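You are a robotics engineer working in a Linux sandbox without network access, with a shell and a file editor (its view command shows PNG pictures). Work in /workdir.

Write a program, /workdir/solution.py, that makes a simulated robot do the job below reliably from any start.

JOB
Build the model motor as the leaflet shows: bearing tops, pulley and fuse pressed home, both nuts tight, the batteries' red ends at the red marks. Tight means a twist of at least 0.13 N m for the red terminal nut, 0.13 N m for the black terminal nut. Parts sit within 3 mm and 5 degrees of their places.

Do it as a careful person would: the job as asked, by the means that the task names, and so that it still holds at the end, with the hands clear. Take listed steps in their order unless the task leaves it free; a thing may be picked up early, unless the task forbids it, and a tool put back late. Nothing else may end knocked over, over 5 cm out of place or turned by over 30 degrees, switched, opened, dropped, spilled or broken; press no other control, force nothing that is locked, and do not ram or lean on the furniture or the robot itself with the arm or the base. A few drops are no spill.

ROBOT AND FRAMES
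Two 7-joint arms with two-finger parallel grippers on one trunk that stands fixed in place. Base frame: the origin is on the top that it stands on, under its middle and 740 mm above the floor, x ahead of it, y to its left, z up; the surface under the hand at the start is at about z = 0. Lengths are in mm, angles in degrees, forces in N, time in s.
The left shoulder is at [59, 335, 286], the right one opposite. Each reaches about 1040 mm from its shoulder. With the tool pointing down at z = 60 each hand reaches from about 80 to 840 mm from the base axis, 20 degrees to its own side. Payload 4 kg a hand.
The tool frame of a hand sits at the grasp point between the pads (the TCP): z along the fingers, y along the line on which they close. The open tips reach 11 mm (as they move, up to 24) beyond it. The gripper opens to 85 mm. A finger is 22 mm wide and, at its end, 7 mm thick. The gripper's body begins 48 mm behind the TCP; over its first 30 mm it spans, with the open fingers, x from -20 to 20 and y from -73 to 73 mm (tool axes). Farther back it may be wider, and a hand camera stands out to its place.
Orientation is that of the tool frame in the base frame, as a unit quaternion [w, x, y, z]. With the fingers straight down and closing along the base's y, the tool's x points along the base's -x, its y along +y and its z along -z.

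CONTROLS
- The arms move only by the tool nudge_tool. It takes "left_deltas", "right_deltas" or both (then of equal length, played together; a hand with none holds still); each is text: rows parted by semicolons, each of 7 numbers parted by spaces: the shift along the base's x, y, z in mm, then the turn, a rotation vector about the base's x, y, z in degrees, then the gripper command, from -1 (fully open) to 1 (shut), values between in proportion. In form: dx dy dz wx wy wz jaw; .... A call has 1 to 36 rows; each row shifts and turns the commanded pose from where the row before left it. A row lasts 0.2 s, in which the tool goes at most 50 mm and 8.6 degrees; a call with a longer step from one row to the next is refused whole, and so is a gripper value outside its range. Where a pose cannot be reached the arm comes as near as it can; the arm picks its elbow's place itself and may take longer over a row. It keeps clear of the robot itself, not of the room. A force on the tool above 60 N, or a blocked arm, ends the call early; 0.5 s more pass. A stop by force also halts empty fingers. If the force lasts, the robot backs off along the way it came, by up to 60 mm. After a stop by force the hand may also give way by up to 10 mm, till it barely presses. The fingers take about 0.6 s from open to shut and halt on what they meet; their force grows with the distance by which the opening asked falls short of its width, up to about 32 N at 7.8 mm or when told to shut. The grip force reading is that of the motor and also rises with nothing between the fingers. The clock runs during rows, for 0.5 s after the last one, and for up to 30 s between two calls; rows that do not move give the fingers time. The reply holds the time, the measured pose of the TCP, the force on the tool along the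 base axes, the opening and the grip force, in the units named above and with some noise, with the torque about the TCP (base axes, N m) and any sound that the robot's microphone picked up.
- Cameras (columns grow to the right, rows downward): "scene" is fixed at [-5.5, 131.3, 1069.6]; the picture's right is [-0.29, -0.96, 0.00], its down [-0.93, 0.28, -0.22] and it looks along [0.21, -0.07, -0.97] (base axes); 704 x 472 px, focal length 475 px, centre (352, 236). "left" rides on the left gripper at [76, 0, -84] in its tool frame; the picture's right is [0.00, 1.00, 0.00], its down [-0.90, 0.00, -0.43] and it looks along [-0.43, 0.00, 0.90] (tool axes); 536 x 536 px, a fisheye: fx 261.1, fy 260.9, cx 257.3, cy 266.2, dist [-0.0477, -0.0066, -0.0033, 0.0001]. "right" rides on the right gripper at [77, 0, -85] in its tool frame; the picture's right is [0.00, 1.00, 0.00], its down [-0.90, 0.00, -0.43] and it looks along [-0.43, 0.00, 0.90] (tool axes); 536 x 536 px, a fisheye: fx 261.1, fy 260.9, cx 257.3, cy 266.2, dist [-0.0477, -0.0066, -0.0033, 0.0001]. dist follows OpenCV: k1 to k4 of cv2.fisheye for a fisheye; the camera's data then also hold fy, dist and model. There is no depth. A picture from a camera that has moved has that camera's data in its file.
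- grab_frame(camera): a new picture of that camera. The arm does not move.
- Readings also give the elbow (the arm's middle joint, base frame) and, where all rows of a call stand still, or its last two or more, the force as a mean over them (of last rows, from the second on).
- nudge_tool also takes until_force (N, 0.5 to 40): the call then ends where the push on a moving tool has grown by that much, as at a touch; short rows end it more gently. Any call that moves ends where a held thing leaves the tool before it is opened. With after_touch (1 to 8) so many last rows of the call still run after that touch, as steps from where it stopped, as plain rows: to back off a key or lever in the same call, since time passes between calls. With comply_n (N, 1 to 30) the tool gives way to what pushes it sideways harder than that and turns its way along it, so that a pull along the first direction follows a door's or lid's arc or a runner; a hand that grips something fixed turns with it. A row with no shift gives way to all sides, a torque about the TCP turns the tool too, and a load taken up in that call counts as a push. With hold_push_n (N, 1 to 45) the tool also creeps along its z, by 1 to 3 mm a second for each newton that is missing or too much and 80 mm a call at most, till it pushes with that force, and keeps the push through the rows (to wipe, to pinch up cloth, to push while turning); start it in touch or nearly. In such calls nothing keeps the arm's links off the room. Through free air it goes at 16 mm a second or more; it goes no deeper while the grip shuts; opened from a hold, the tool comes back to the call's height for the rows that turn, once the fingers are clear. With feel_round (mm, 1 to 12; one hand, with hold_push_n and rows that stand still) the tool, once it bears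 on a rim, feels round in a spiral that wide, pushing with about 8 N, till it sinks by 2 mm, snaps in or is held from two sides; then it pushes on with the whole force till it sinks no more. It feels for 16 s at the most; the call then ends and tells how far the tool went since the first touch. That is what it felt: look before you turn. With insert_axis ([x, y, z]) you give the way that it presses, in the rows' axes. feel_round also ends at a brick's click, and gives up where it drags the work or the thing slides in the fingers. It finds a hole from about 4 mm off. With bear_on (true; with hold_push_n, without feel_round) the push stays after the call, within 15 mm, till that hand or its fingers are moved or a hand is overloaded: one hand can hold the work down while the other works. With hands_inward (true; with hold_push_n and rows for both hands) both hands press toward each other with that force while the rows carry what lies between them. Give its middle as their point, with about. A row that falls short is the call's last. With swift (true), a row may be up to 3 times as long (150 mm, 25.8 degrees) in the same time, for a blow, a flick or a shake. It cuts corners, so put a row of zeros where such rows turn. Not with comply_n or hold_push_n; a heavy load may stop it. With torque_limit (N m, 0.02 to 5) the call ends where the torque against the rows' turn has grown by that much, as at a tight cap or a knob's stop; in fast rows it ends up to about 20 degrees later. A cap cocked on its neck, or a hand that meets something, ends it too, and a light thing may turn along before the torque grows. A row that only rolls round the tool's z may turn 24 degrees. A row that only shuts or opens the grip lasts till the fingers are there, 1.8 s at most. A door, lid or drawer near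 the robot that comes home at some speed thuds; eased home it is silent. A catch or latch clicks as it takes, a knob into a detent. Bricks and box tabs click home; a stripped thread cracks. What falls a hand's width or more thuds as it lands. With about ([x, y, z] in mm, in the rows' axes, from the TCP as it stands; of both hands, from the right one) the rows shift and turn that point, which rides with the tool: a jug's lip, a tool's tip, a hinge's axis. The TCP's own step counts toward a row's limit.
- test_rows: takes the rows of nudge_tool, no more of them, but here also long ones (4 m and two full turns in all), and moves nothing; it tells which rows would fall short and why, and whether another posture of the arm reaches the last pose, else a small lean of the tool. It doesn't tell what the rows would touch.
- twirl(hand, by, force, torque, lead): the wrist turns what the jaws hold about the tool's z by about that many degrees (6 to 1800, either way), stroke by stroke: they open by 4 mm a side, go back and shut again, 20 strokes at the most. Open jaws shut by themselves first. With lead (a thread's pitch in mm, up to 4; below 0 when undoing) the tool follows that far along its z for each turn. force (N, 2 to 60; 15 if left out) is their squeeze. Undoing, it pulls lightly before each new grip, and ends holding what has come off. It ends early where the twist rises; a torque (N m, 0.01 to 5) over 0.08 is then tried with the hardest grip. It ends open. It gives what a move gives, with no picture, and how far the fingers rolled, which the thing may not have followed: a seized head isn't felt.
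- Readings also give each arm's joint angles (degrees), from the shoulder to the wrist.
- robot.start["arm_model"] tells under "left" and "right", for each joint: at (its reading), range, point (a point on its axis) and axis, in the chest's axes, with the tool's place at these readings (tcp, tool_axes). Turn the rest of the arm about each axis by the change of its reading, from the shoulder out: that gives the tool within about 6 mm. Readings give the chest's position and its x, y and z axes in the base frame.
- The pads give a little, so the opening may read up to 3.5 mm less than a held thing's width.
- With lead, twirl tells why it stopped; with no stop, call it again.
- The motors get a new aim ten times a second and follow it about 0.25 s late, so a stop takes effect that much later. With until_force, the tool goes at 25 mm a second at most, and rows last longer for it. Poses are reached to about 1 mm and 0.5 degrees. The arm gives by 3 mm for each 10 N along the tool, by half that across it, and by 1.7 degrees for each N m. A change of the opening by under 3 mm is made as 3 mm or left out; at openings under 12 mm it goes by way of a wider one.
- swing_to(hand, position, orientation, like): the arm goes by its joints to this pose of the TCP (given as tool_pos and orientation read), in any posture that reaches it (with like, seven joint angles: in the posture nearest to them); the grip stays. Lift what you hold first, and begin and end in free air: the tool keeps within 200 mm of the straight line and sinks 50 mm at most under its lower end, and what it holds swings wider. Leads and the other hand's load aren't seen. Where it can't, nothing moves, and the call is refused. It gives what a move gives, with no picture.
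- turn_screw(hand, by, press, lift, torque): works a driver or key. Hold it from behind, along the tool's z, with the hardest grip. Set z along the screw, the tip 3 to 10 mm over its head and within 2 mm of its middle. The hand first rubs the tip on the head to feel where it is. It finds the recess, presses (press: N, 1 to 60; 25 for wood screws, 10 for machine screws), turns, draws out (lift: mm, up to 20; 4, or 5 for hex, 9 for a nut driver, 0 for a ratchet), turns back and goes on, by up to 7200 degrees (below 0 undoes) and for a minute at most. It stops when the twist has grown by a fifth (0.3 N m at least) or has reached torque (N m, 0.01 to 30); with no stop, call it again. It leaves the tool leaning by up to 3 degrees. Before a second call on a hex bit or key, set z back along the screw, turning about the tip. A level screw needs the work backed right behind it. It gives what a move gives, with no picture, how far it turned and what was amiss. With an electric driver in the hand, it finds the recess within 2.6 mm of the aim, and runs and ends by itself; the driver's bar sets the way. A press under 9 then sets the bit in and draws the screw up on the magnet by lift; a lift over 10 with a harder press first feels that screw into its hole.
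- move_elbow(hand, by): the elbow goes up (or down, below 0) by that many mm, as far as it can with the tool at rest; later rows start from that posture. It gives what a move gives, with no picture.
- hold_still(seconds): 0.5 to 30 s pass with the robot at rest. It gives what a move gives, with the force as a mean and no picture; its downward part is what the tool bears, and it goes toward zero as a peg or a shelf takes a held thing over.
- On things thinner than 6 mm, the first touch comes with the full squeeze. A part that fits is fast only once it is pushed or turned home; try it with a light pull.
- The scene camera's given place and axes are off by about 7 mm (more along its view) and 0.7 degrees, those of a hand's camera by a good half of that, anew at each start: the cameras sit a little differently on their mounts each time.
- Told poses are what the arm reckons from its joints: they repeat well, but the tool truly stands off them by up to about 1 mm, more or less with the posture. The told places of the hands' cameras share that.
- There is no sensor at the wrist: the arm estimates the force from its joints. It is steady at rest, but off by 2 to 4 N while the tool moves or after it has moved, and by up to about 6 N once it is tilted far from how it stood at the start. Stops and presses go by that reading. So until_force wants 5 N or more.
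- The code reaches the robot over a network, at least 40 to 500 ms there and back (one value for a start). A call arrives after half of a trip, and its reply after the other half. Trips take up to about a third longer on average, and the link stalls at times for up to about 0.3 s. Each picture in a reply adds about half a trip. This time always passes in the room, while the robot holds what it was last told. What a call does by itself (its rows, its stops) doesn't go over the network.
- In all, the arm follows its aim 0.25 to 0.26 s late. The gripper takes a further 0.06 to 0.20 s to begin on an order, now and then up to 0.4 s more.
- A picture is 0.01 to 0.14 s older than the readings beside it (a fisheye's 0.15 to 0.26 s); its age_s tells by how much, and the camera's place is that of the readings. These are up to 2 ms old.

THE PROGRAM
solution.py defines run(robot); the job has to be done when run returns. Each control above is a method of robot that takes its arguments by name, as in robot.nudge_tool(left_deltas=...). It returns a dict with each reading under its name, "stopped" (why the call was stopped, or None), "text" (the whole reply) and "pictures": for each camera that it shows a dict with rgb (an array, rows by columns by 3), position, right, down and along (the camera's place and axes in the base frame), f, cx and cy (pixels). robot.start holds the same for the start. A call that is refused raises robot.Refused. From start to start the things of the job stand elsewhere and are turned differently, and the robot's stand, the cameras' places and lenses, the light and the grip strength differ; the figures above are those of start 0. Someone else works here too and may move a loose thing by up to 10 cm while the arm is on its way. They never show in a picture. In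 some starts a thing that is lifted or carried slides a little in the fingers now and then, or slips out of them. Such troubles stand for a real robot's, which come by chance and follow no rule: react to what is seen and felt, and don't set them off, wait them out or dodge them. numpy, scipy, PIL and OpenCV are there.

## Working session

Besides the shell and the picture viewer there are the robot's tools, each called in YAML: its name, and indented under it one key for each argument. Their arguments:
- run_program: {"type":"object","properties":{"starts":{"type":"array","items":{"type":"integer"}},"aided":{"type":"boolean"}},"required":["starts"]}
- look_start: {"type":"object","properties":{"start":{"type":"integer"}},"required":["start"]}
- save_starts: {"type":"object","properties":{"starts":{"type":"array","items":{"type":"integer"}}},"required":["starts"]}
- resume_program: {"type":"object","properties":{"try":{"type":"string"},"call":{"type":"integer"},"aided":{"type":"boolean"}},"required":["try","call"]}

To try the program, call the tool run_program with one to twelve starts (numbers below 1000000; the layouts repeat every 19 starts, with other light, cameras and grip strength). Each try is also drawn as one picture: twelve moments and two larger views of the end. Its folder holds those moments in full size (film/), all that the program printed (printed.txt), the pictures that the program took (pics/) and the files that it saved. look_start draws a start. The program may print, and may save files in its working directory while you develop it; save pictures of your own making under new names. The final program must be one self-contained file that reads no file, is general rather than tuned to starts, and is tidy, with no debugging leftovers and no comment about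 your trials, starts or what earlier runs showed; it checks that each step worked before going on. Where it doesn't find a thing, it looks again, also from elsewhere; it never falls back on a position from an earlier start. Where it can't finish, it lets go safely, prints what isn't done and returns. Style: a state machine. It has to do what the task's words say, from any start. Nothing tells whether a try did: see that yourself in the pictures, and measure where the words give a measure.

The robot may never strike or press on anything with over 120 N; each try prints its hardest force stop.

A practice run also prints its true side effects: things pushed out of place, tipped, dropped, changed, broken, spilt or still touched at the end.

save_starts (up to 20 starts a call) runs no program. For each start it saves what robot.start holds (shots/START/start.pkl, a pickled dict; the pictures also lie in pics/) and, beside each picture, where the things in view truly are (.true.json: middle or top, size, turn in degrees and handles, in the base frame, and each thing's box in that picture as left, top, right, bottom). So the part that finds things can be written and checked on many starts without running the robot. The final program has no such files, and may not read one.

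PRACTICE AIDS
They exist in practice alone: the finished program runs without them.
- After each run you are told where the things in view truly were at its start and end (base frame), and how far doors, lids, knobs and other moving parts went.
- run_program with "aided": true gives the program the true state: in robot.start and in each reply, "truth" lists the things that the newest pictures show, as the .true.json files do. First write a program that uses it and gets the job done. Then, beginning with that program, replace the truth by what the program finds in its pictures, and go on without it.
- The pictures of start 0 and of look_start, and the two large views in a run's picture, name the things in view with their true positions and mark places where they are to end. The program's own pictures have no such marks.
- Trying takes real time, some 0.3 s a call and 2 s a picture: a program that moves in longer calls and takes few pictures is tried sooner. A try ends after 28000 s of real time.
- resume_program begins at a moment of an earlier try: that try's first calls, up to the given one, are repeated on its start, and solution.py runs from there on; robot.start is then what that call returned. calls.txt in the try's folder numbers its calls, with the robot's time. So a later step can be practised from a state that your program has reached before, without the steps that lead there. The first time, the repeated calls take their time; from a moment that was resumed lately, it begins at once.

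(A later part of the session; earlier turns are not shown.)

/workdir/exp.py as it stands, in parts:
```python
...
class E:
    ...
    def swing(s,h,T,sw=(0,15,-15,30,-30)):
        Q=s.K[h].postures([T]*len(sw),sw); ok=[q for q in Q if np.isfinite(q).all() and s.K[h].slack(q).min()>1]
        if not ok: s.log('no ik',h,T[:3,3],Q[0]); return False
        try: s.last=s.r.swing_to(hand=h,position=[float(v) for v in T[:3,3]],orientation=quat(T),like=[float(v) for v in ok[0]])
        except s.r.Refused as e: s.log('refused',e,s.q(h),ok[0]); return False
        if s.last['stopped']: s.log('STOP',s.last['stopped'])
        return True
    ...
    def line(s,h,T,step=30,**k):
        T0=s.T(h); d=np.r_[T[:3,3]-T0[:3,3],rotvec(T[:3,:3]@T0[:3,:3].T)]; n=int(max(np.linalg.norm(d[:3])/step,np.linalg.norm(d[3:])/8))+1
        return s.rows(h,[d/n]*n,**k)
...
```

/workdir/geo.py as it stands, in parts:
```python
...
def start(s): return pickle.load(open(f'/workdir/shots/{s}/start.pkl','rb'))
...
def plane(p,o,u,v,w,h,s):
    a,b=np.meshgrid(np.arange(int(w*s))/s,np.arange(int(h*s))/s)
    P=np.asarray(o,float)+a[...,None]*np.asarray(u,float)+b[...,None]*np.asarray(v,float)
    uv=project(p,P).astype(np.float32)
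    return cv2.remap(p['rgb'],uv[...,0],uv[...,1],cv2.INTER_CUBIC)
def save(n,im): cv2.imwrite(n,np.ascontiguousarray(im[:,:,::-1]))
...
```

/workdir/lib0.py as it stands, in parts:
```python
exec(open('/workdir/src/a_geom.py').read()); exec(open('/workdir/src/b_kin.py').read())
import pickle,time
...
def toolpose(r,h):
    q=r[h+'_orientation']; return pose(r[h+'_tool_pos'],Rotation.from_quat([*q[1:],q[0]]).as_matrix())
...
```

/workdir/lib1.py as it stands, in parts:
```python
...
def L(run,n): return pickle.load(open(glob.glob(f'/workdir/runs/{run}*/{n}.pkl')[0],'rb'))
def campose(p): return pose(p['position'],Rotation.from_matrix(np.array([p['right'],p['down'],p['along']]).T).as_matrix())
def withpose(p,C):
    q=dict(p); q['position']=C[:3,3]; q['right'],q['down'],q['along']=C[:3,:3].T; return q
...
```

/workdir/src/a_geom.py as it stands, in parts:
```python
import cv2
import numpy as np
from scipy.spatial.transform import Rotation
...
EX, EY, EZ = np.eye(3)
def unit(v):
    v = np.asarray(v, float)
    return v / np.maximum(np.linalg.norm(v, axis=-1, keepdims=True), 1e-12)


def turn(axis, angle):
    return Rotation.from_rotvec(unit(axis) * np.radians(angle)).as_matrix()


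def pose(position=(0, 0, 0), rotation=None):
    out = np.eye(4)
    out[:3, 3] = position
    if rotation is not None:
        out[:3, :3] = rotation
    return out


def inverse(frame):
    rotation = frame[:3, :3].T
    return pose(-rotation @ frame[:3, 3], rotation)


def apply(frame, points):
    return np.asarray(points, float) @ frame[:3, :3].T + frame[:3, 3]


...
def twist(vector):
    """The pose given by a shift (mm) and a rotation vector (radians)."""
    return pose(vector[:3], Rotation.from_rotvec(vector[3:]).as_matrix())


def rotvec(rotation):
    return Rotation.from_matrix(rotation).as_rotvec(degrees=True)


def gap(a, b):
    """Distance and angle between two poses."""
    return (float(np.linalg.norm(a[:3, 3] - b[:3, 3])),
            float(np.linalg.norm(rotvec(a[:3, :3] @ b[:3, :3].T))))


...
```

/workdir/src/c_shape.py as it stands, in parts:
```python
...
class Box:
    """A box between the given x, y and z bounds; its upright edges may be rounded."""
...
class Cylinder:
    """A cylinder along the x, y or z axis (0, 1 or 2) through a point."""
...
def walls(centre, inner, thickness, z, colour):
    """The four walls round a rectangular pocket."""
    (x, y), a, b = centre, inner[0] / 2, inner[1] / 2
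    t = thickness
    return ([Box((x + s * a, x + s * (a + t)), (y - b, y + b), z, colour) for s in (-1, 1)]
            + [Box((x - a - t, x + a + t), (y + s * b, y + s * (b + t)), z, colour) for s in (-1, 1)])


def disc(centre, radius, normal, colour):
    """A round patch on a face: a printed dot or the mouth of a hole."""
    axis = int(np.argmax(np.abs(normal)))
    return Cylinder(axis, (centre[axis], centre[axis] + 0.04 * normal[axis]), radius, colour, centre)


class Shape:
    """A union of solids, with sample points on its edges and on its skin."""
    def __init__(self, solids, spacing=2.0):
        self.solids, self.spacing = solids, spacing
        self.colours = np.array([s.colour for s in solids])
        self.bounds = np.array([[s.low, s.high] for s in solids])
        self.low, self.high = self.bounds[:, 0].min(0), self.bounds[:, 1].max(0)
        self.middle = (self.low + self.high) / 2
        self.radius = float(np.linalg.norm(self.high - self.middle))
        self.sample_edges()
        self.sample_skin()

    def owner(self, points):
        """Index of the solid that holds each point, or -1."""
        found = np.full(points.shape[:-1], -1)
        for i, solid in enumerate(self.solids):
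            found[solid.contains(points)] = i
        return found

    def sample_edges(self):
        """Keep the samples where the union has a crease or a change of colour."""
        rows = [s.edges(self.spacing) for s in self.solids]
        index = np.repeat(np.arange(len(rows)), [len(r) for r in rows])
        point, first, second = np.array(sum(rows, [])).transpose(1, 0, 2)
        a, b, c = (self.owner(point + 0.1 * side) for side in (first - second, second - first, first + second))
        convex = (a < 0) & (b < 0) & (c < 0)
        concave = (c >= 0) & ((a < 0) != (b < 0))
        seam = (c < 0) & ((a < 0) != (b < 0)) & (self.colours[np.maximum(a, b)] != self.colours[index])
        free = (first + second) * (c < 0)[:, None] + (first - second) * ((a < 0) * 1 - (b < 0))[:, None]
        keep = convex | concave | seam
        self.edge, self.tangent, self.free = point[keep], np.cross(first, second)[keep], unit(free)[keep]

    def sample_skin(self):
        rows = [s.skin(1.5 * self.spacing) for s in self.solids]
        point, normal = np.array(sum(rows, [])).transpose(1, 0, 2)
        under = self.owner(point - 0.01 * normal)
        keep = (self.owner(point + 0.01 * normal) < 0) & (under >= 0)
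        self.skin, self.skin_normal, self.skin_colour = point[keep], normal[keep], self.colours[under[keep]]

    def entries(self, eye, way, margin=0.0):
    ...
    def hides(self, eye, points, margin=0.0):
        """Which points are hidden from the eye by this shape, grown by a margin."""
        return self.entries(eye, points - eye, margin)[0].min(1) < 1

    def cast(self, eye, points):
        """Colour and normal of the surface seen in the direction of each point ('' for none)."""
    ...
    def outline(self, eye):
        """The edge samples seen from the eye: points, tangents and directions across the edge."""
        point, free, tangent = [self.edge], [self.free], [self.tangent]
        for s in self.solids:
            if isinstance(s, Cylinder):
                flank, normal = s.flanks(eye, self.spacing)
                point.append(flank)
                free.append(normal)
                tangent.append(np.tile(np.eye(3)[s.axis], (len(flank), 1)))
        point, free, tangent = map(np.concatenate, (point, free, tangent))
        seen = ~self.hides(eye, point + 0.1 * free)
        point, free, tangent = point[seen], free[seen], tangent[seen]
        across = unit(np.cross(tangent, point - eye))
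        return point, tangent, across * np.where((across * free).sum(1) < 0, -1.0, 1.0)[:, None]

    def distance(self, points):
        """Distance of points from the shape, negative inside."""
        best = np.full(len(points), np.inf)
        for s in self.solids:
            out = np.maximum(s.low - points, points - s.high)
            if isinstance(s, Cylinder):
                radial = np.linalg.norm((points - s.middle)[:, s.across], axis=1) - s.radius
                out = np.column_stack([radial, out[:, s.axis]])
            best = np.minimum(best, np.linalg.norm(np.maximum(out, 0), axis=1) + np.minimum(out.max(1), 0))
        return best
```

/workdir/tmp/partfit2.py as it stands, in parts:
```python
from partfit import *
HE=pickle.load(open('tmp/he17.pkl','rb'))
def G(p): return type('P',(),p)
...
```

View /workdir/tmp/a.jpg

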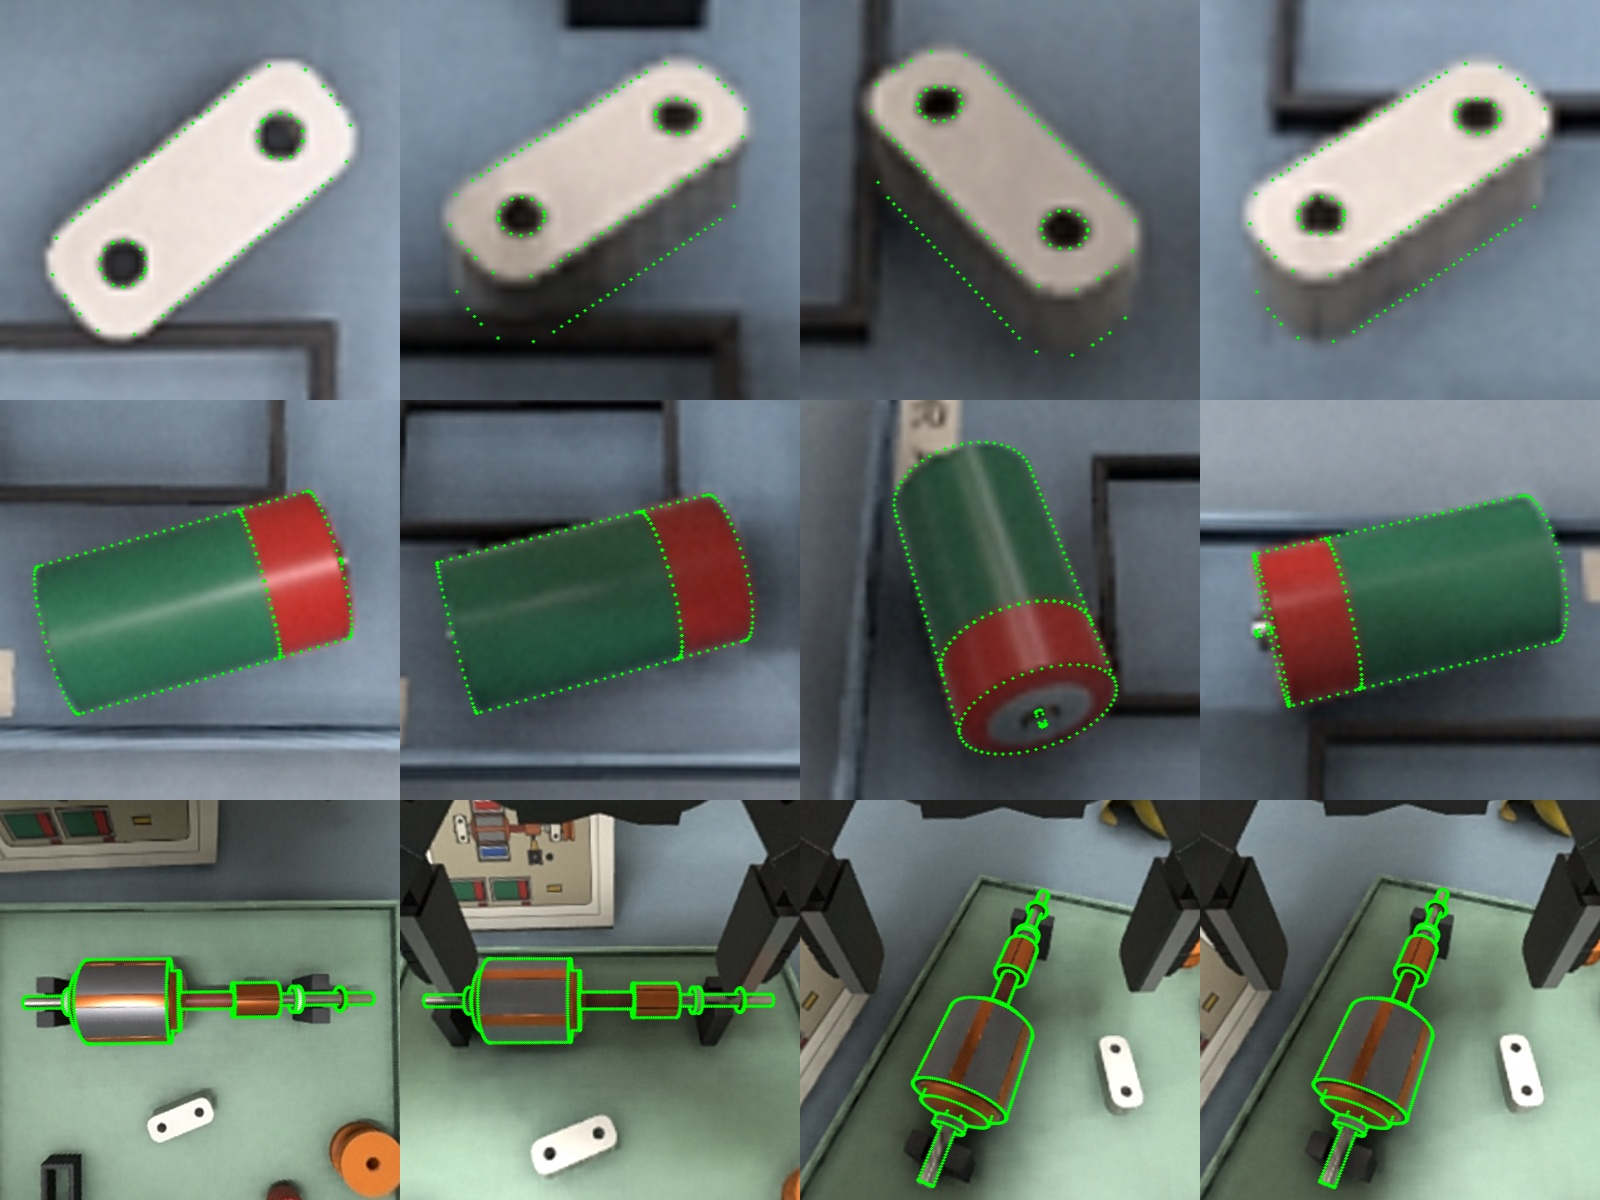

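```bash
cd /workdir; cat > tmp/g1.py <<'E'
import sys; sys.path.insert(0,'/workdir')
from dimfit import *
HE=pickle.load(open('tmp/he17.pkl','rb'))
ims=[]
for n,front in (('gx85',1),('gx20',1),('gy20',0)):
    p=L('008',n); T=toolpose(p['r'],'left'); p=withpose(p,campose(p)@HE['right']); e=apply(inverse(T),p['position']); print(n,e,p['r']['left_gripper_width'])
    u=T[:3,1] if front else T[:3,0]; v=T[:3,2]; s=3.2
    o=T[:3,3]-100*u-230*v+(np.sign(e[0])*10*T[:3,0] if front else 0)
    im=geo.plane(p,o,u,v,200 if front else 220,260,s).copy(); im=(255*(im/255.)**0.6).astype(np.uint8)
    for a in range(-100,121,20): cv2.line(im,(int((a+100)*s),0),(int((a+100)*s),2000),(255,0,0),1); cv2.putText(im,str(a),(int((a+100)*s),12),0,.45,(255,255,0))
    for b in range(-220,30,20): cv2.line(im,(0,int((b+230)*s)),(2000,int((b+230)*s)),(255,0,0),1); cv2.putText(im,str(b),(0,int((b+230)*s)),0,.45,(255,255,0))
    ims.append(im)
geo.save('tmp/a.jpg',np.hstack(ims))
E
python3 tmp/g1.py
```

```text
gx85 [-228.1    -1.34  -38.23] 84.8
gx20 [-228.1    -1.34  -38.23] 20.0
gy20 [ -0.58 227.94 -37.85] 20.0
```

View /workdir/tmp/a.jpg

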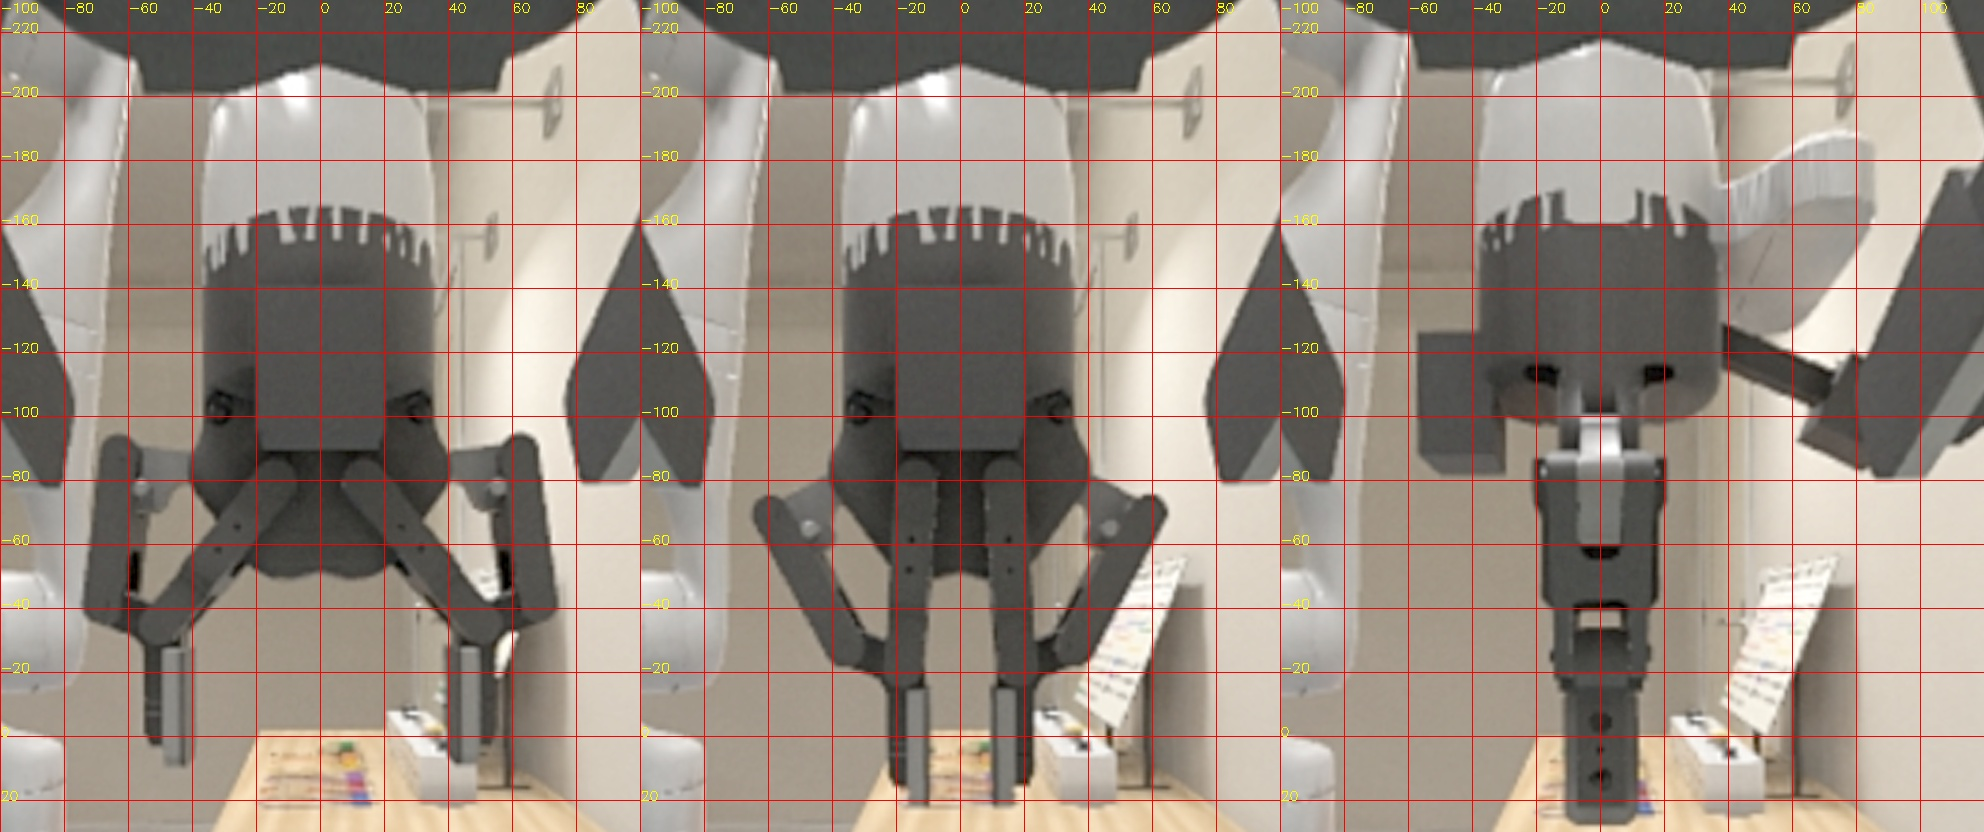

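```bash
cd /workdir; cat > truth.py <<'E'
import json,glob
KEY={'motor base':'base','steel yoke':'yoke','red magnet':'red magnet','blue magnet':'blue magnet','bearing post':'post','wound armature':'armature','brush holder':'holder','fat green battery':'battery','bearing top':'top','orange pulley':'pulley','red terminal nut':'red nut','black terminal nut':'black nut'}
def things(s):
    out=[]
    for f in sorted(glob.glob(f'/workdir/shots/{s%19}/pics/*.true.json')):
        for t in json.load(open(f))['things']:
            if not any(t['name']==o['name'] and t['centre']==o['centre'] for o in out): out.append(t)
    return out
E
python3 - <<'E'
from truth import *
import numpy as np
for s in range(19):
    T=things(s); f=lambda n:[t for t in T if t['name']==n]
    b=f('motor base')[0]; a=f('wound armature')
    odd=[f"{KEY.get(t['name'],t['name'])}({t['centre'][0]:.0f},{t['centre'][1]:.0f},{t['centre'][2]:.0f},t{t['tilt']})" for t in T if t['name']!='motor base' and ((t['tilt']>2 and 'arma' not in t['name']) or min(np.hypot(t['centre'][0]-60,abs(t['centre'][1])-330),999)<200)]
    print(s,len(T),'base',b['centre'][:2],b['yaw'],'arm',a and a[0]['centre'][:2],' '.join(odd))
E
```

```text
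0 16 base [277.0, 32.0] -24.0 arm [443.0, -232.0] holder(387,-380,9,t65) battery(127,194,13,t0) red nut(313,-364,9,t90) black nut(186,-280,9,t90)
1 16 base [270.0, 41.0] 167.0 arm [443.0, -232.0] battery(83,217,13,t0) battery(148,254,13,t0) black nut(239,-246,12,t0)
2 16 base [209.0, 58.0] -13.0 arm [393.0, -182.0] battery(225,375,18,t0) battery(68,239,13,t0) red nut(257,-301,7,t0) black nut(45,-228,7,t0)
3 16 base [336.0, -259.0] -9.0 arm [443.0, -532.0] 
4 16 base [217.0, -11.0] -175.0 arm [393.0, -282.0] battery(99,184,13,t0) battery(184,266,18,t7) black nut(143,-333,9,t90)
5 16 base [282.0, 55.0] -178.0 arm [443.0, -232.0] battery(243,374,18,t0) black nut(104,-261,7,t0)
6 16 base [219.0, -5.0] -30.0 arm [393.0, -282.0] post(251,286,31,t0) post(334,-95,7,t90) battery(67,170,13,t0) battery(43,231,13,t0) red nut(255,-377,12,t3) black nut(210,-431,9,t90)
7 16 base [283.0, -94.0] 173.0 arm [443.0, -332.0] battery(244,274,18,t0) black nut(226,-332,13,t8)
8 16 base [302.0, -133.0] -11.0 arm [443.0, -382.0] post(338,-246,12,t91)
9 16 base [327.0, 15.0] -99.0 arm [443.0, -232.0] battery(250,286,18,t47) red nut(296,-352,9,t47) black nut(242,-315,12,t0)
10 16 base [333.0, 44.0] -99.0 arm [443.0, -232.0] battery(157,209,13,t0) black nut(230,-304,12,t0)
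11 16 base [222.0, -18.0] -62.0 arm [393.0, -282.0] holder(234,-265,29,t0) battery(204,334,18,t0) battery(100,237,13,t165) red nut(257,-356,12,t0) black nut(232,-400,9,t34)
12 16 base [281.0, 60.0] 14.0 arm [443.0, -182.0] holder(446,-51,8,t90) battery(246,360,18,t0) battery(153,425,13,t0) black nut(168,-197,7,t0)
13 16 base [283.0, -87.0] -88.0 arm [443.0, -332.0] battery(53,240,13,t0) red nut(323,-522,9,t90) black nut(204,-450,7,t0)
14 16 base [279.0, -8.0] -14.0 arm [393.0, -282.0] battery(14,193,13,t0) red nut(243,-360,12,t0) black nut(195,-309,12,t0)
15 16 base [280.0, 38.0] -96.0 arm [393.0, -232.0] battery(186,334,18,t0) battery(111,237,13,t0) black nut(236,-282,12,t0)
16 16 base [288.0, -87.0] -157.0 arm [443.0, -332.0] battery(101,191,13,t0) black nut(236,-368,12,t0)
17 16 base [218.0, 10.0] 4.0 arm [393.0, -282.0] post(242,331,31,t0) post(313,-105,16,t90) holder(253,-364,29,t0) holder(234,-265,29,t0) battery(72,189,13,t0) black nut(197,-299,12,t0)
18 16 base [266.0, 45.0] 155.0 arm [443.0, -232.0] battery(123,226,13,t0) battery(257,283,18,t5) red nut(294,-379,9,t90) black nut(58,-244,7,t0)
```

```bash
cd /workdir; cat > tmp/g2.py <<'E'
import sys; sys.path.insert(0,'/workdir')
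from dimfit import *
HE=pickle.load(open('tmp/he17.pkl','rb'))
print(glob.glob('runs/008*/g*.pkl'))
a=L('008','gy85')['rgb']; b=L('008','own20')['rgb']; c=L('005','baseL0')['rgb']
geo.save('tmp/a.jpg',np.hstack([a,b,c]))
E
python3 tmp/g2.py; python3 -c "
import geo
s=geo.start(0); print({k:(v if k not in('pictures','arm_model','text') else '...') for k,v in s.items()}); print({k:v for k,v in s['pictures']['left'].items() if k!='rgb'})"
```

```text
['runs/008_start17/gx40.pkl', 'runs/008_start17/gy20.pkl', 'runs/008_start17/gy0.pkl', 'runs/008_start17/gx20.pkl', 'runs/008_start17/gy40.pkl', 'runs/008_start17/gx85.pkl', 'runs/008_start17/gy85.pkl', 'runs/008_start17/gy60.pkl', 'runs/008_start17/gx0.pkl', 'runs/008_start17/gx60.pkl']
{'stopped': None, 'text': '...', 'time_s': 0.0, 'left_tool_pos': [425.2, 175.7, 287.0], 'left_orientation': [0.0, 0.0, 1.0, 0.0], 'left_wrist_force': [0.0, 0.0, 0.0], 'left_ft_torque': [0.0, 0.0, 0.0], 'left_gripper_width': 85.3, 'left_grasp_force': 0.0, 'left_joint angles': [-7.5, 17.7, -40.2, 93.8, 11.9, 72.9, 145.1], 'left_elbow': [182.0, 353.0, 687.8], 'right_tool_pos': [427.8, -168.7, 278.2], 'right_orientation': [0.002, 0.0, 1.0, 0.001], 'right_wrist_force': [0.0, 0.0, 0.0], 'right_ft_torque': [0.0, 0.0, 0.0], 'right_gripper_width': 85.3, 'right_grasp_force': 0.2, 'right_joint angles': [-10.4, 20.3, -46.4, 94.1, 15.3, 72.0, 141.0], 'right_elbow': [198.0, -363.0, 682.1], 'chest position': [0.0, 0.0, 285.9], 'chest axes': [[1.0, 0.0, 0.0], [0.0, 1.0, 0.0], [0.0, 0.0, 1.0]], 'pictures': '...', 'arm_model': '...'}
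{'position': array([348.4, 175.8, 371.4]), 'right': array([-1.1e-03,  1.0e+00,  7.0e-04]), 'down': array([9.024e-01, 7.000e-04, 4.309e-01]), 'along': array([ 0.4309,  0.0011, -0.9024]), 'f': 261.1, 'cx': 257.3, 'cy': 266.2, 'fy': 260.9, 'dist': array([-0.0477, -0.0066, -0.0033,  0.0001]), 'model': 'fisheye', 'age_s': 0.231}
```

View /workdir/tmp/a.jpg

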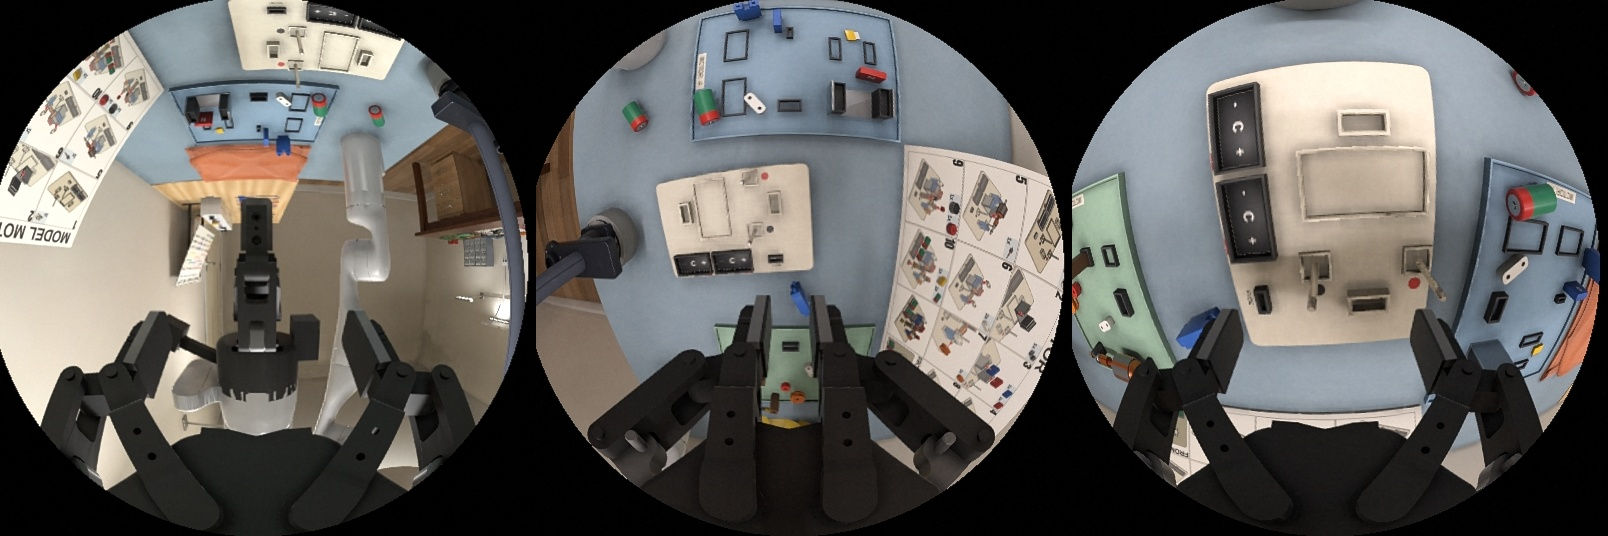

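```bash
cd /workdir; python3 - <<'E'
s=open('src/a_geom.py').read()
s=s.replace("import cv2\n","import itertools\nfrom collections import namedtuple\nfrom functools import cached_property, lru_cache\n\nimport cv2\n")
s=s.rstrip('\n')+'''


def between(a, b, share):
    """The pose part of the way along the straight move from a to b."""
    rotation = Rotation.from_rotvec(share * rotvec(b[:3, :3] @ a[:3, :3].T), degrees=True)
    return pose(a[:3, 3] + share * (b[:3, 3] - a[:3, 3]), rotation.as_matrix() @ a[:3, :3])


def slope(a, b=EZ):
    """The angle between two unit vectors."""
    return np.degrees(np.arccos(np.clip(np.dot(a, b), -1, 1)))


def corners(low, high):
    return np.array(list(itertools.product(*zip(low, high))), float)
'''
open('src/a_geom.py','w').write(s)

s=open('src/c_shape.py').read()
old=s[s.index("        self.sample_edges()\n"):s.index("    def owner(")]
s=s.replace(old,"\n")
s=s.replace('''    def sample_edges(self):
        """Keep the samples where the union has a crease or a change of colour."""''','''    @cached_property
    def edges(self):
        """Points where the union has a crease or changes colour, tangents, and ways out."""''')
s=s.replace("        self.edge, self.tangent, self.free = point[keep], np.cross(first, second)[keep], unit(free)[keep]\n","        return point[keep], np.cross(first, second)[keep], unit(free)[keep]\n")
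s=s.replace('''    def sample_skin(self):
''','''    @cached_property
    def skin(self):
        """Points on the surface, their normals and their colours."""
''')
s=s.replace("        self.skin, self.skin_normal, self.skin_colour = point[keep], normal[keep], self.colours[under[keep]]\n",'''        return point[keep], normal[keep], self.colours[under[keep]]

    @cached_property
    def cloud(self):
        return np.vstack([self.edges[0], self.skin[0]])
''')
s=s.replace("        point, free, tangent = [self.edge], [self.free], [self.tangent]\n","        point, tangent, free = ([v] for v in self.edges)\n")
i=s.index("    def distance(self")
s=s[:i].rstrip('\n')+'\n'
open('src/c_shape.py','w').write(s)
E
cp src/d_view.py tmp/d_view_old.py
cat > src/d_view.py <<'E'


# ---------------------------------------------------------------------------
# Pictures, and fitting a shape's pose to the edges in them
# ---------------------------------------------------------------------------

SHINY = {"metal", "hole"}


def sample(image, pixels):
    """Bilinear look-up of an image at an array of pixel positions."""
    flat = pixels.reshape(-1, 2).astype(np.float32)
    padded = np.resize(flat, (len(flat) // 256 + 1, 256, 2))
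    values = cv2.remap(image, padded, None, cv2.INTER_LINEAR, borderMode=cv2.BORDER_REPLICATE)
    values = values.reshape(-1, *image.shape[2:])[:len(flat)]
    return values.reshape(*pixels.shape[:-1], *image.shape[2:])


def camera_pose(picture):
    directions = np.column_stack([picture["right"], picture["down"], picture["along"]])
    return pose(picture["position"], Rotation.from_matrix(directions).as_matrix())


class Lens:
    """What is learnt about one camera: how it really sits, and its colour balance."""

    def __init__(self):
        self.correction = np.eye(4)
        self.balance = np.ones(3)


class View:
    """One picture, with the camera's pose and the things that may block its sight."""

    def __init__(self, picture, lens, blockers=()):
        self.image = np.asarray(picture["rgb"], np.float32)
        self.told, self.lens, self.blockers = camera_pose(picture), lens, blockers
        self.focal = np.array([picture["f"], picture.get("fy", picture["f"])], float)
        self.centre = np.array([picture["cx"], picture["cy"]], float)
        self.fisheye = picture.get("model") == "fisheye"
        self.bend = np.append(np.array(picture.get("dist", np.zeros(4)), float)[::-1], 1.0)

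    @property
    def camera(self):
        return self.told @ self.lens.correction

    @property
    def eye(self):
        return self.camera[:3, 3]

    def project(self, points):
        local = apply(inverse(self.camera), points)
        if not self.fisheye:
            return self.centre + self.focal * local[..., :2] / np.maximum(local[..., 2:], 1e-6)
        radius = np.maximum(np.hypot(local[..., :1], local[..., 1:2]), 1e-9)
        angle = np.minimum(np.arctan2(radius, local[..., 2:]), 1.5)
        return self.centre + self.focal * local[..., :2] * angle * np.polyval(self.bend, angle ** 2) / radius

    def rays(self, pixels):
        flat = (np.asarray(pixels, float) - self.centre) / self.focal
        if not self.fisheye:
            return unit(np.concatenate([flat, np.ones_like(flat[..., :1])], -1)) @ self.camera[:3, :3].T
        bent = np.maximum(np.linalg.norm(flat, axis=-1, keepdims=True), 1e-9)
        angle = bent
        for _ in range(6):
            angle = np.minimum(bent / np.polyval(self.bend, angle ** 2), 1.5)
        return np.concatenate([flat * np.sin(angle) / bent, np.cos(angle)], -1) @ self.camera[:3, :3].T

    def at_height(self, pixels, z):
        rays = self.rays(pixels)
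        return self.eye + rays * ((z - self.eye[2]) / np.minimum(rays[..., 2:], -1e-3))

    def in_picture(self, pixels, border=8):
        size = np.array(self.image.shape[1::-1])
        inside = ((pixels > border) & (pixels < size - 1 - border)).all(-1)
        if self.fisheye:
            inside &= np.linalg.norm(pixels - self.centre, axis=-1) < 0.49 * size[0] - border
        return inside

    def sees(self, points, others=()):
        """Which points are in the picture and not behind a blocker or one of the others."""
        seen = self.in_picture(self.project(points))
        for shape, frame, margin in [*self.blockers, *others]:
            back = inverse(frame)
            eye, local = apply(back, self.eye), apply(back, points)
            aside = np.linalg.norm(np.cross(unit(local - eye), shape.middle - eye), axis=1)
            doubtful = seen & (aside < shape.radius + 2 * margin)
            if doubtful.any():
                seen[doubtful] = ~shape.hides(eye, local[doubtful], margin)
        return seen


def find_edges(image, pixels, normals, expected, reach):
    """Look along each normal for the nearest strong change in the expected direction of colour.

    Gives its offset in pixels and its strength."""
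    steps = np.arange(-reach - 1.5, reach + 1.6, 0.5)
    along = np.column_stack([-normals[:, 1], normals[:, 0]])
    line = pixels[:, None] + steps[:, None] * normals[:, None]
    profile = sum(sample(image, line + k * along[:, None]) for k in (-1, 0, 1)) / 3
    profile = (profile * expected[:, None]).sum(2)
    rise = np.maximum(profile[:, 4:] + profile[:, 3:-1] - profile[:, 1:-3] - profile[:, :-4], 0) / 3
    before, here, after = rise[:, :-2], rise[:, 1:-1], rise[:, 2:]
    offsets = steps[3:-3]
    merit = np.where((here >= before) & (here > after), np.sqrt(here), 0) / (1 + (offsets / reach) ** 2)
    rows, best = np.arange(len(pixels)), merit.argmax(1)
    before, here, after = before[rows, best], here[rows, best], after[rows, best]
    fine = 0.25 * (before - after) / np.minimum(before - 2 * here + after, -1e-6)
    return offsets[best] + np.clip(fine, -0.5, 0.5), np.where(merit[rows, best] > 0, here, 0)


def shade(normals, frame):
    """Rough brightness of faces that are lit from above."""
    return 0.58 + 0.42 * np.maximum(normals @ frame[2, :3], -0.3)


class Contour:
    """The edges and faces of a shape that one view should show at about a given pose."""

    def __init__(self, shape, frame, view, others=()):
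        eye = apply(inverse(frame), view.eye)
        point, tangent, across = shape.outline(eye)
        keep = view.sees(apply(frame, point + 0.6 * across), others)
        self.view, self.point, self.tangent, self.across = view, point[keep], tangent[keep], across[keep]
        self.sides = [shape.cast(eye, self.point + s * self.across) for s in (-0.3, 0.3)]
        skin, normal, _ = shape.skin
        facing = (unit(eye - skin) * normal).sum(1) > 0.2
        facing[facing] = ~shape.hides(eye, (skin + 0.1 * normal)[facing])
        facing[facing] = view.sees(apply(frame, skin[facing]), others)
        self.skin, self.skin_normal, self.skin_colour = (v[facing] for v in shape.skin)

    def place(self, frame):
        """Points in space, their pixels, the normals in the picture, and the pixels that each
        point moves along its normal for a shift along x, y and z."""
        points = apply(frame, self.point)
        pixels = self.view.project(points)
        rates = (self.view.project(points[:, None] + 0.1 * np.eye(3)) - pixels[:, None]) / 0.1
        along, across = (np.einsum("nk,nkp->np", v @ frame[:3, :3].T, rates) for v in (self.tangent, self.across))
        normals = unit(np.column_stack([-along[:, 1], along[:, 0]]))
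        normals *= np.where((normals * across).sum(1) < 0, -1.0, 1.0)[:, None]
        return points, pixels, normals, np.einsum("nkp,np->nk", rates, normals)

    def contrast(self, frame, pixels, normals, reach):
        """The change of colour to be expected across each edge.

        Matt faces take the colour that the picture shows for their material, shaded by their
        slope; background and shiny faces are read from the picture beside the edge."""
        image = self.view.image
        seen = sample(image, self.view.project(apply(frame, self.skin))) / shade(self.skin_normal, frame)[:, None]
        materials = {name: np.median(seen[self.skin_colour == name], axis=0)
                     for name in set(self.skin_colour) - SHINY}
        tones = []
        for sign, (colour, normal) in zip((-1, 1), self.sides):
            tone = sample(image, pixels + sign * (1 + reach) * normals)
            for name, material in materials.items():
                tone[colour == name] = material * shade(normal[colour == name], frame)[:, None]
            tones.append(tone)
        return tones[1] - tones[0]

    def measure(self, frame, pivot, reach):
        """For each edge sample: how it moves with the pose, with a spread of bright into dark and
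        with a swelling of the shape; then its offset, its weight, and how plain it should be."""
        points, pixels, normals, rates = self.place(frame)
        contrast = self.contrast(frame, pixels, normals, reach)
        offsets, strength = find_edges(self.view.image, pixels, normals, unit(contrast), reach)
        expected = np.clip(np.linalg.norm(contrast, axis=1) / 30 - 0.3, 0, 1)
        jacobian = np.column_stack([rates, np.cross(points - pivot, rates),
                                    np.tanh(2 * unit(contrast).sum(1)), self.sides[1][0] == ""])
        return jacobian, offsets, expected * np.clip(strength / 15 - 0.15, 0, 1), expected


Fit = namedtuple("Fit", "frame support contours")


def fit(shape, frame, views, spread, reaches, others=(), prior=None, basis=np.eye(3)):
    """Move a shape onto the edges that the views show.

    spread holds three shifts and three turns, along and about the axes of basis, by which the
    pose may well differ from the prior; reaches are the search widths in pixels, round by round.
    support tells what share of the expected edges was found."""
    prior = frame if prior is None else prior
    contours = [c for c in (Contour(shape, frame, v, others) for v in views) if len(c.point) > 5]
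    if not contours:
        return Fit(frame, 0.0, contours)
    both = np.kron(np.eye(2), basis)
    stiffness = np.diag(np.full(8, 15.0))
    stiffness[:6, :6] = both @ np.diag(np.r_[spread[:3], np.radians(spread[3:])] ** -2.0) @ both.T
    for reach in reaches:
        pivot = apply(frame, shape.middle)
        jacobian, offsets, weights, expected = map(
            np.concatenate, zip(*(c.measure(frame, pivot, reach) for c in contours)))
        home = np.r_[apply(prior, shape.middle) - pivot, np.radians(rotvec(prior[:3, :3] @ frame[:3, :3].T)), 0, 0]
        step, misses = np.zeros(8), offsets
        for softness in (1.0, 0.6, 0.4, 0.3, 0.25, 0.25):
            weighted = jacobian.T * weights / (1 + (misses / (softness * reach)) ** 2)
            step = np.linalg.solve(weighted @ jacobian + stiffness, weighted @ offsets + stiffness @ home)
            misses = offsets - jacobian @ step
        frame = pose(pivot) @ twist(step[:6]) @ pose(-pivot) @ frame
    support = (np.minimum(2 * weights, expected) * np.exp(-misses ** 2)).sum() / (expected.sum() + 3)
    return Fit(frame, float(support), contours)
E
cat > src/e_kit.py <<'E'


# ---------------------------------------------------------------------------
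# The kit: its parts, how they may lie and be held, and the steps of the leaflet
# ---------------------------------------------------------------------------

PLATE = 14.0
AXIS_Y, AXIS_Z = 26.0, 57.4
BOTH = (-1, 1)

BASE = Shape(
    [Box((-107.5, 107.5), (-74.5, 74.5), (0, PLATE), "cream", 8)]
    + walls((-24, AXIS_Y), (41, 78), 2.4, (PLATE, 18), "cream")
    + [wall for s in BOTH for wall in walls((62 * s, AXIS_Y), (10.8, 24.8), 2.7, (PLATE, 23), "cream")]
    + [wall for y in (62, -10) for wall in walls((32, y), (17, 17), 2.4, (PLATE, 18), "cream")]
    + [Cylinder(2, (PLATE, 67), 2.3, "metal", (32, y, 0)) for y in (62, -10)]
    + [wall for x in (-68, -6) for wall in walls((x, -52), (52.4, 28), 2.4, (PLATE, 22.6), "dark")]
    + [Box((x - 26.2, x + 26.2), (-66, -38), (PLATE, PLATE + 0.3), "dark") for x in (-68, -6)]
    + walls((56, -52), (15.6, 4.2), 2.5, (PLATE, 21.7), "dark")
    + [disc((52, 62, PLATE), 4.8, EZ, "red"), disc((52, -10, PLATE), 4.8, EZ, "dark")], 2.5)

UPRIGHT = np.eye(3)
ON_FACE, ON_EDGE, ON_HEAD = turn(EY, 90), turn(EX, 90), turn(EX, 180)
HALF_TURNS = [UPRIGHT, turn(EZ, 180)]
FLIPS = HALF_TURNS + [turn(EX, 180), turn(EY, 180)]


class Kind:
    """A kind of part.

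    grips: (closing axis, x, y, z bounds) of the places where the pads may close on it;
    rests: the ways in which it may lie; alike: turns about its middle that leave it the same;
    round_axis: the axis about which any turn leaves it the same."""

    def __init__(self, name, solids, grips, rests, alike=(UPRIGHT,), round_axis=None, spacing=1.2):
        self.name, self.shape = name, Shape(solids, spacing)
        self.grips, self.rests, self.round_axis = grips, rests, round_axis
        middle = pose(self.shape.middle)
        self.alike = [middle @ pose(rotation=r) @ inverse(middle) for r in alike]

    def variants(self, frame):
        """All frames that describe the part standing at this frame."""
        if self.round_axis is None:
            return [frame @ a for a in self.alike]
        axis = frame[:3, :3] @ self.round_axis
        if abs(axis[2]) < 0.9:
            frame = self.spun(frame, np.cross(EZ, axis))
        return [frame @ a @ pose(rotation=turn(self.round_axis, angle))
                for a in self.alike for angle in range(0, 360, 15)]

    def spun(self, frame, y):
        """The frame turned about the round axis till its y axis is nearest to y."""
        local = y @ frame[:3, :3]
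        angle = np.degrees(np.arctan2(np.cross(EY, local) @ self.round_axis, local[1]))
        return frame @ pose(rotation=turn(self.round_axis, angle))

    def nearest(self, frame, goal):
        """Of all frames that describe the part standing at frame, the one most like goal."""
        frames = [frame @ a for a in self.alike]
        if self.round_axis is not None:
            frames = [self.spun(f, goal[:3, 1]) for f in frames]
        return min(frames, key=lambda f: gap(f, goal)[1])

    def resting(self, rotation, position):
        """The frame of the part with its middle over a position and its lowest point on it."""
        drop = (self.shape.cloud @ rotation[2]).min()
        return pose(np.array(position, float) - [*(rotation @ self.shape.middle)[:2], drop], rotation)


def yoke_side(s):
    return ([Box((-19.8, 19.8), (35.5 * s, 38.2 * s), (0, 45), "metal"),
             Box((-17.8, 17.8), (22.5 * s, 33.5 * s), (3.2, 28.5), "dark")]
            + walls((0, 28 * s), (35.6, 11), 1.7, (3.2, 37.8), "dark"))


def magnet(name, colour):
    bounds = (-17, 17), (-5, 5), (0, 30)
    return Kind(name, [Box(*bounds, colour)], [(1, *bounds), (0, *bounds)],
                [UPRIGHT, ON_EDGE, ON_FACE], FLIPS)


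def nut(name, colour):
    return Kind(name, [Cylinder(2, (0, 14.4), 9.2, colour), disc((0, 0, 14.4), 2.6, EZ, "hole"),
                       disc((0, 0, 0), 2.6, -EZ, "hole")],
                [(1, (0, 0), (-9.2, 9.2), (0, 14.4))],
                [UPRIGHT, ON_FACE, turn(EY, 45)], [UPRIGHT, ON_HEAD], EZ, 1.0)


YOKE = Kind("yoke", [Box((-19.8, 19.8), (-35.5, 35.5), (0, 3.2), "metal")] + yoke_side(1) + yoke_side(-1),
            [(1, (-20, 20), (-38.3, 38.3), (0, 45)), (1, (-19, 19), (20.8, 38.3), (3, 38)),
             (0, (-19.8, 19.8), (21, 38), (3, 38))],
            [UPRIGHT, ON_FACE, ON_EDGE, ON_HEAD], HALF_TURNS, spacing=1.8)
RED_MAGNET, BLUE_MAGNET = magnet("red magnet", "red"), magnet("blue magnet", "navy")
POST = Kind("bearing post",
            [Box((-5, 5), (-12, 12), (0, 9.2), "blue"), Box((-7, 7), (-16, 16), (9.2, 40.3), "blue")]
            + [Box((-7, 7), (3.2 * s, 16 * s), (40.3, 47), "blue") for s in BOTH]
            + [Cylinder(2, (47, 52.8), 2.1, "blue", (0, 10 * s, 0)) for s in BOTH],
            [(axis, (-7, 7), (-16, 16), (9.2, 47)) for axis in (0, 1)],
            [UPRIGHT, ON_FACE, ON_EDGE], HALF_TURNS)
ARMATURE = Kind("armature",
                [Cylinder(0, (-47, 110), 2.8, "metal"), Cylinder(0, (-18, 18), 18.9, "metal"),
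                 Cylinder(0, (-22, 22), 13.5, "copper"), Cylinder(0, (22, 46.2), 3.9, "sleeve"),
                 Cylinder(0, (46.2, 66.2), 7.9, "copper"), Cylinder(0, (-28, -25), 6, "white"),
                 Cylinder(0, (73.5, 76.5), 6, "white"), Cylinder(0, (94.5, 96.5), 5, "metal")],
                [(1, (25, 46), (-4, 4), (0, 0)), (1, (47, 66), (-8, 8), (0, 0))],
                [UPRIGHT, turn(EY, 8)], round_axis=EX, spacing=1.5)
TOP = Kind("bearing top",
           [Box((-6.5, 6.5), (-16.3, 16.3), (0, 12), "white", 4.7)]
           + [disc((0, 10 * s, 6 + 6 * t), 2.25, t * EZ, "hole") for s in BOTH for t in BOTH],
           [(1, (-2, 2), (-16.3, 16.3), (0, 12)), (0, (-6.5, 6.5), (-11, 11), (0, 12))],
           [UPRIGHT, ON_FACE], FLIPS, spacing=1.0)
PULLEY = Kind("pulley",
              [Cylinder(2, (0, 3.5), 16, "orange"), Cylinder(2, (3.5, 9.7), 13, "orange"),
               Cylinder(2, (9.7, 13.2), 16, "orange"), disc((0, 0, 13.2), 3.4, EZ, "hole"),
               disc((0, 0, 0), 3.4, -EZ, "hole")],
              [(1, (0, 0), (-16, 16), (0, 13.2))], [UPRIGHT, ON_FACE], [UPRIGHT, ON_HEAD], EZ)
HOLDER = Kind("brush holder",
              walls((0, 0), (5.8, 5.8), 5.1, (0, 48), "brown")
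              + [Box((-4, 4), (8, 19.8), (39.5, 47.3), "metal"), Box((-3, 3), (19.8, 27), (40.5, 46.6), "dark")],
              [(0, (-8, 8), (-8, 8), (0, 48)), (1, (-8, 8), (-8, 8), (0, 38))],
              [UPRIGHT, ON_FACE, ON_FACE.T, ON_EDGE, turn(EX, -65)])
RED_NUT, BLACK_NUT = nut("red nut", "red"), nut("black nut", "dark")
FUSE = Kind("fuse", [Box((-9.4, 9.4), (-2.7, 2.7), (0, 12.2), "yellow"),
                     Box((-7.3, 7.3), (-1.5, 1.5), (-6.6, 0), "metal")],
            [(axis, (-9.4, 9.4), (-2.7, 2.7), (0, 12.2)) for axis in (0, 1)],
            [ON_EDGE, UPRIGHT, ON_HEAD, ON_FACE], HALF_TURNS, spacing=0.8)
BATTERY = Kind("battery", [Cylinder(0, (-23.4, 11.3), 12.9, "green"), Cylinder(0, (11.3, 23.4), 12.9, "red"),
                           Cylinder(0, (23.4, 25.8), 2.5, "metal")],
               [(1, (-23, 23), (-13, 13), (0, 0))], [UPRIGHT, ON_FACE.T], round_axis=EX, spacing=1.5)

# seat: the part's frame on the base; depth: how far it slides in, along way; host: the step whose
# part takes it; finish: what is still to be done once it is there.
Step = namedtuple("Step", "name kind seat depth host finish way", defaults=(None, None, -EZ))

STEPS = [
    Step("yoke", YOKE, pose((-24, AXIS_Y, PLATE)), 4.0),
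    Step("red magnet", RED_MAGNET, pose((-24, AXIS_Y + 28, 42.5)), 9.3, "yoke"),
    Step("blue magnet", BLUE_MAGNET, pose((-24, AXIS_Y - 28, 42.5)), 9.3, "yoke"),
    Step("rear post", POST, pose((-62, AXIS_Y, PLATE)), 9.0),
    Step("front post", POST, pose((62, AXIS_Y, PLATE)), 9.0),
    Step("armature", ARMATURE, pose((-24.2, AXIS_Y, AXIS_Z)), 6.5),
    Step("rear bearing top", TOP, pose((-62, AXIS_Y, 61)), 6.0, "rear post", "press"),
    Step("front bearing top", TOP, pose((62, AXIS_Y, 61)), 6.0, "front post", "press"),
    Step("pulley", PULLEY, pose((72.5, AXIS_Y, AXIS_Z), ON_FACE), 13.0, "armature", "press", -EX),
    Step("red side brush holder", HOLDER, pose((32, 62, PLATE), turn(EZ, 180)), 53.0),
    Step("black side brush holder", HOLDER, pose((32, -10, PLATE)), 53.0),
    Step("red nut", RED_NUT, pose((32, 62, 62)), 5.0, None, "screw"),
    Step("black nut", BLACK_NUT, pose((32, -10, 62)), 5.0, None, "screw"),
    Step("fuse", FUSE, pose((56, -52, 21.7)), 6.6, None, "press"),
    Step("rear battery", BATTERY, pose((-69.2, -52, 27.2)), 8.4),
    Step("front battery", BATTERY, pose((-7.2, -52, 27.2)), 8.4),
]
E
```

```text
(no output)
```

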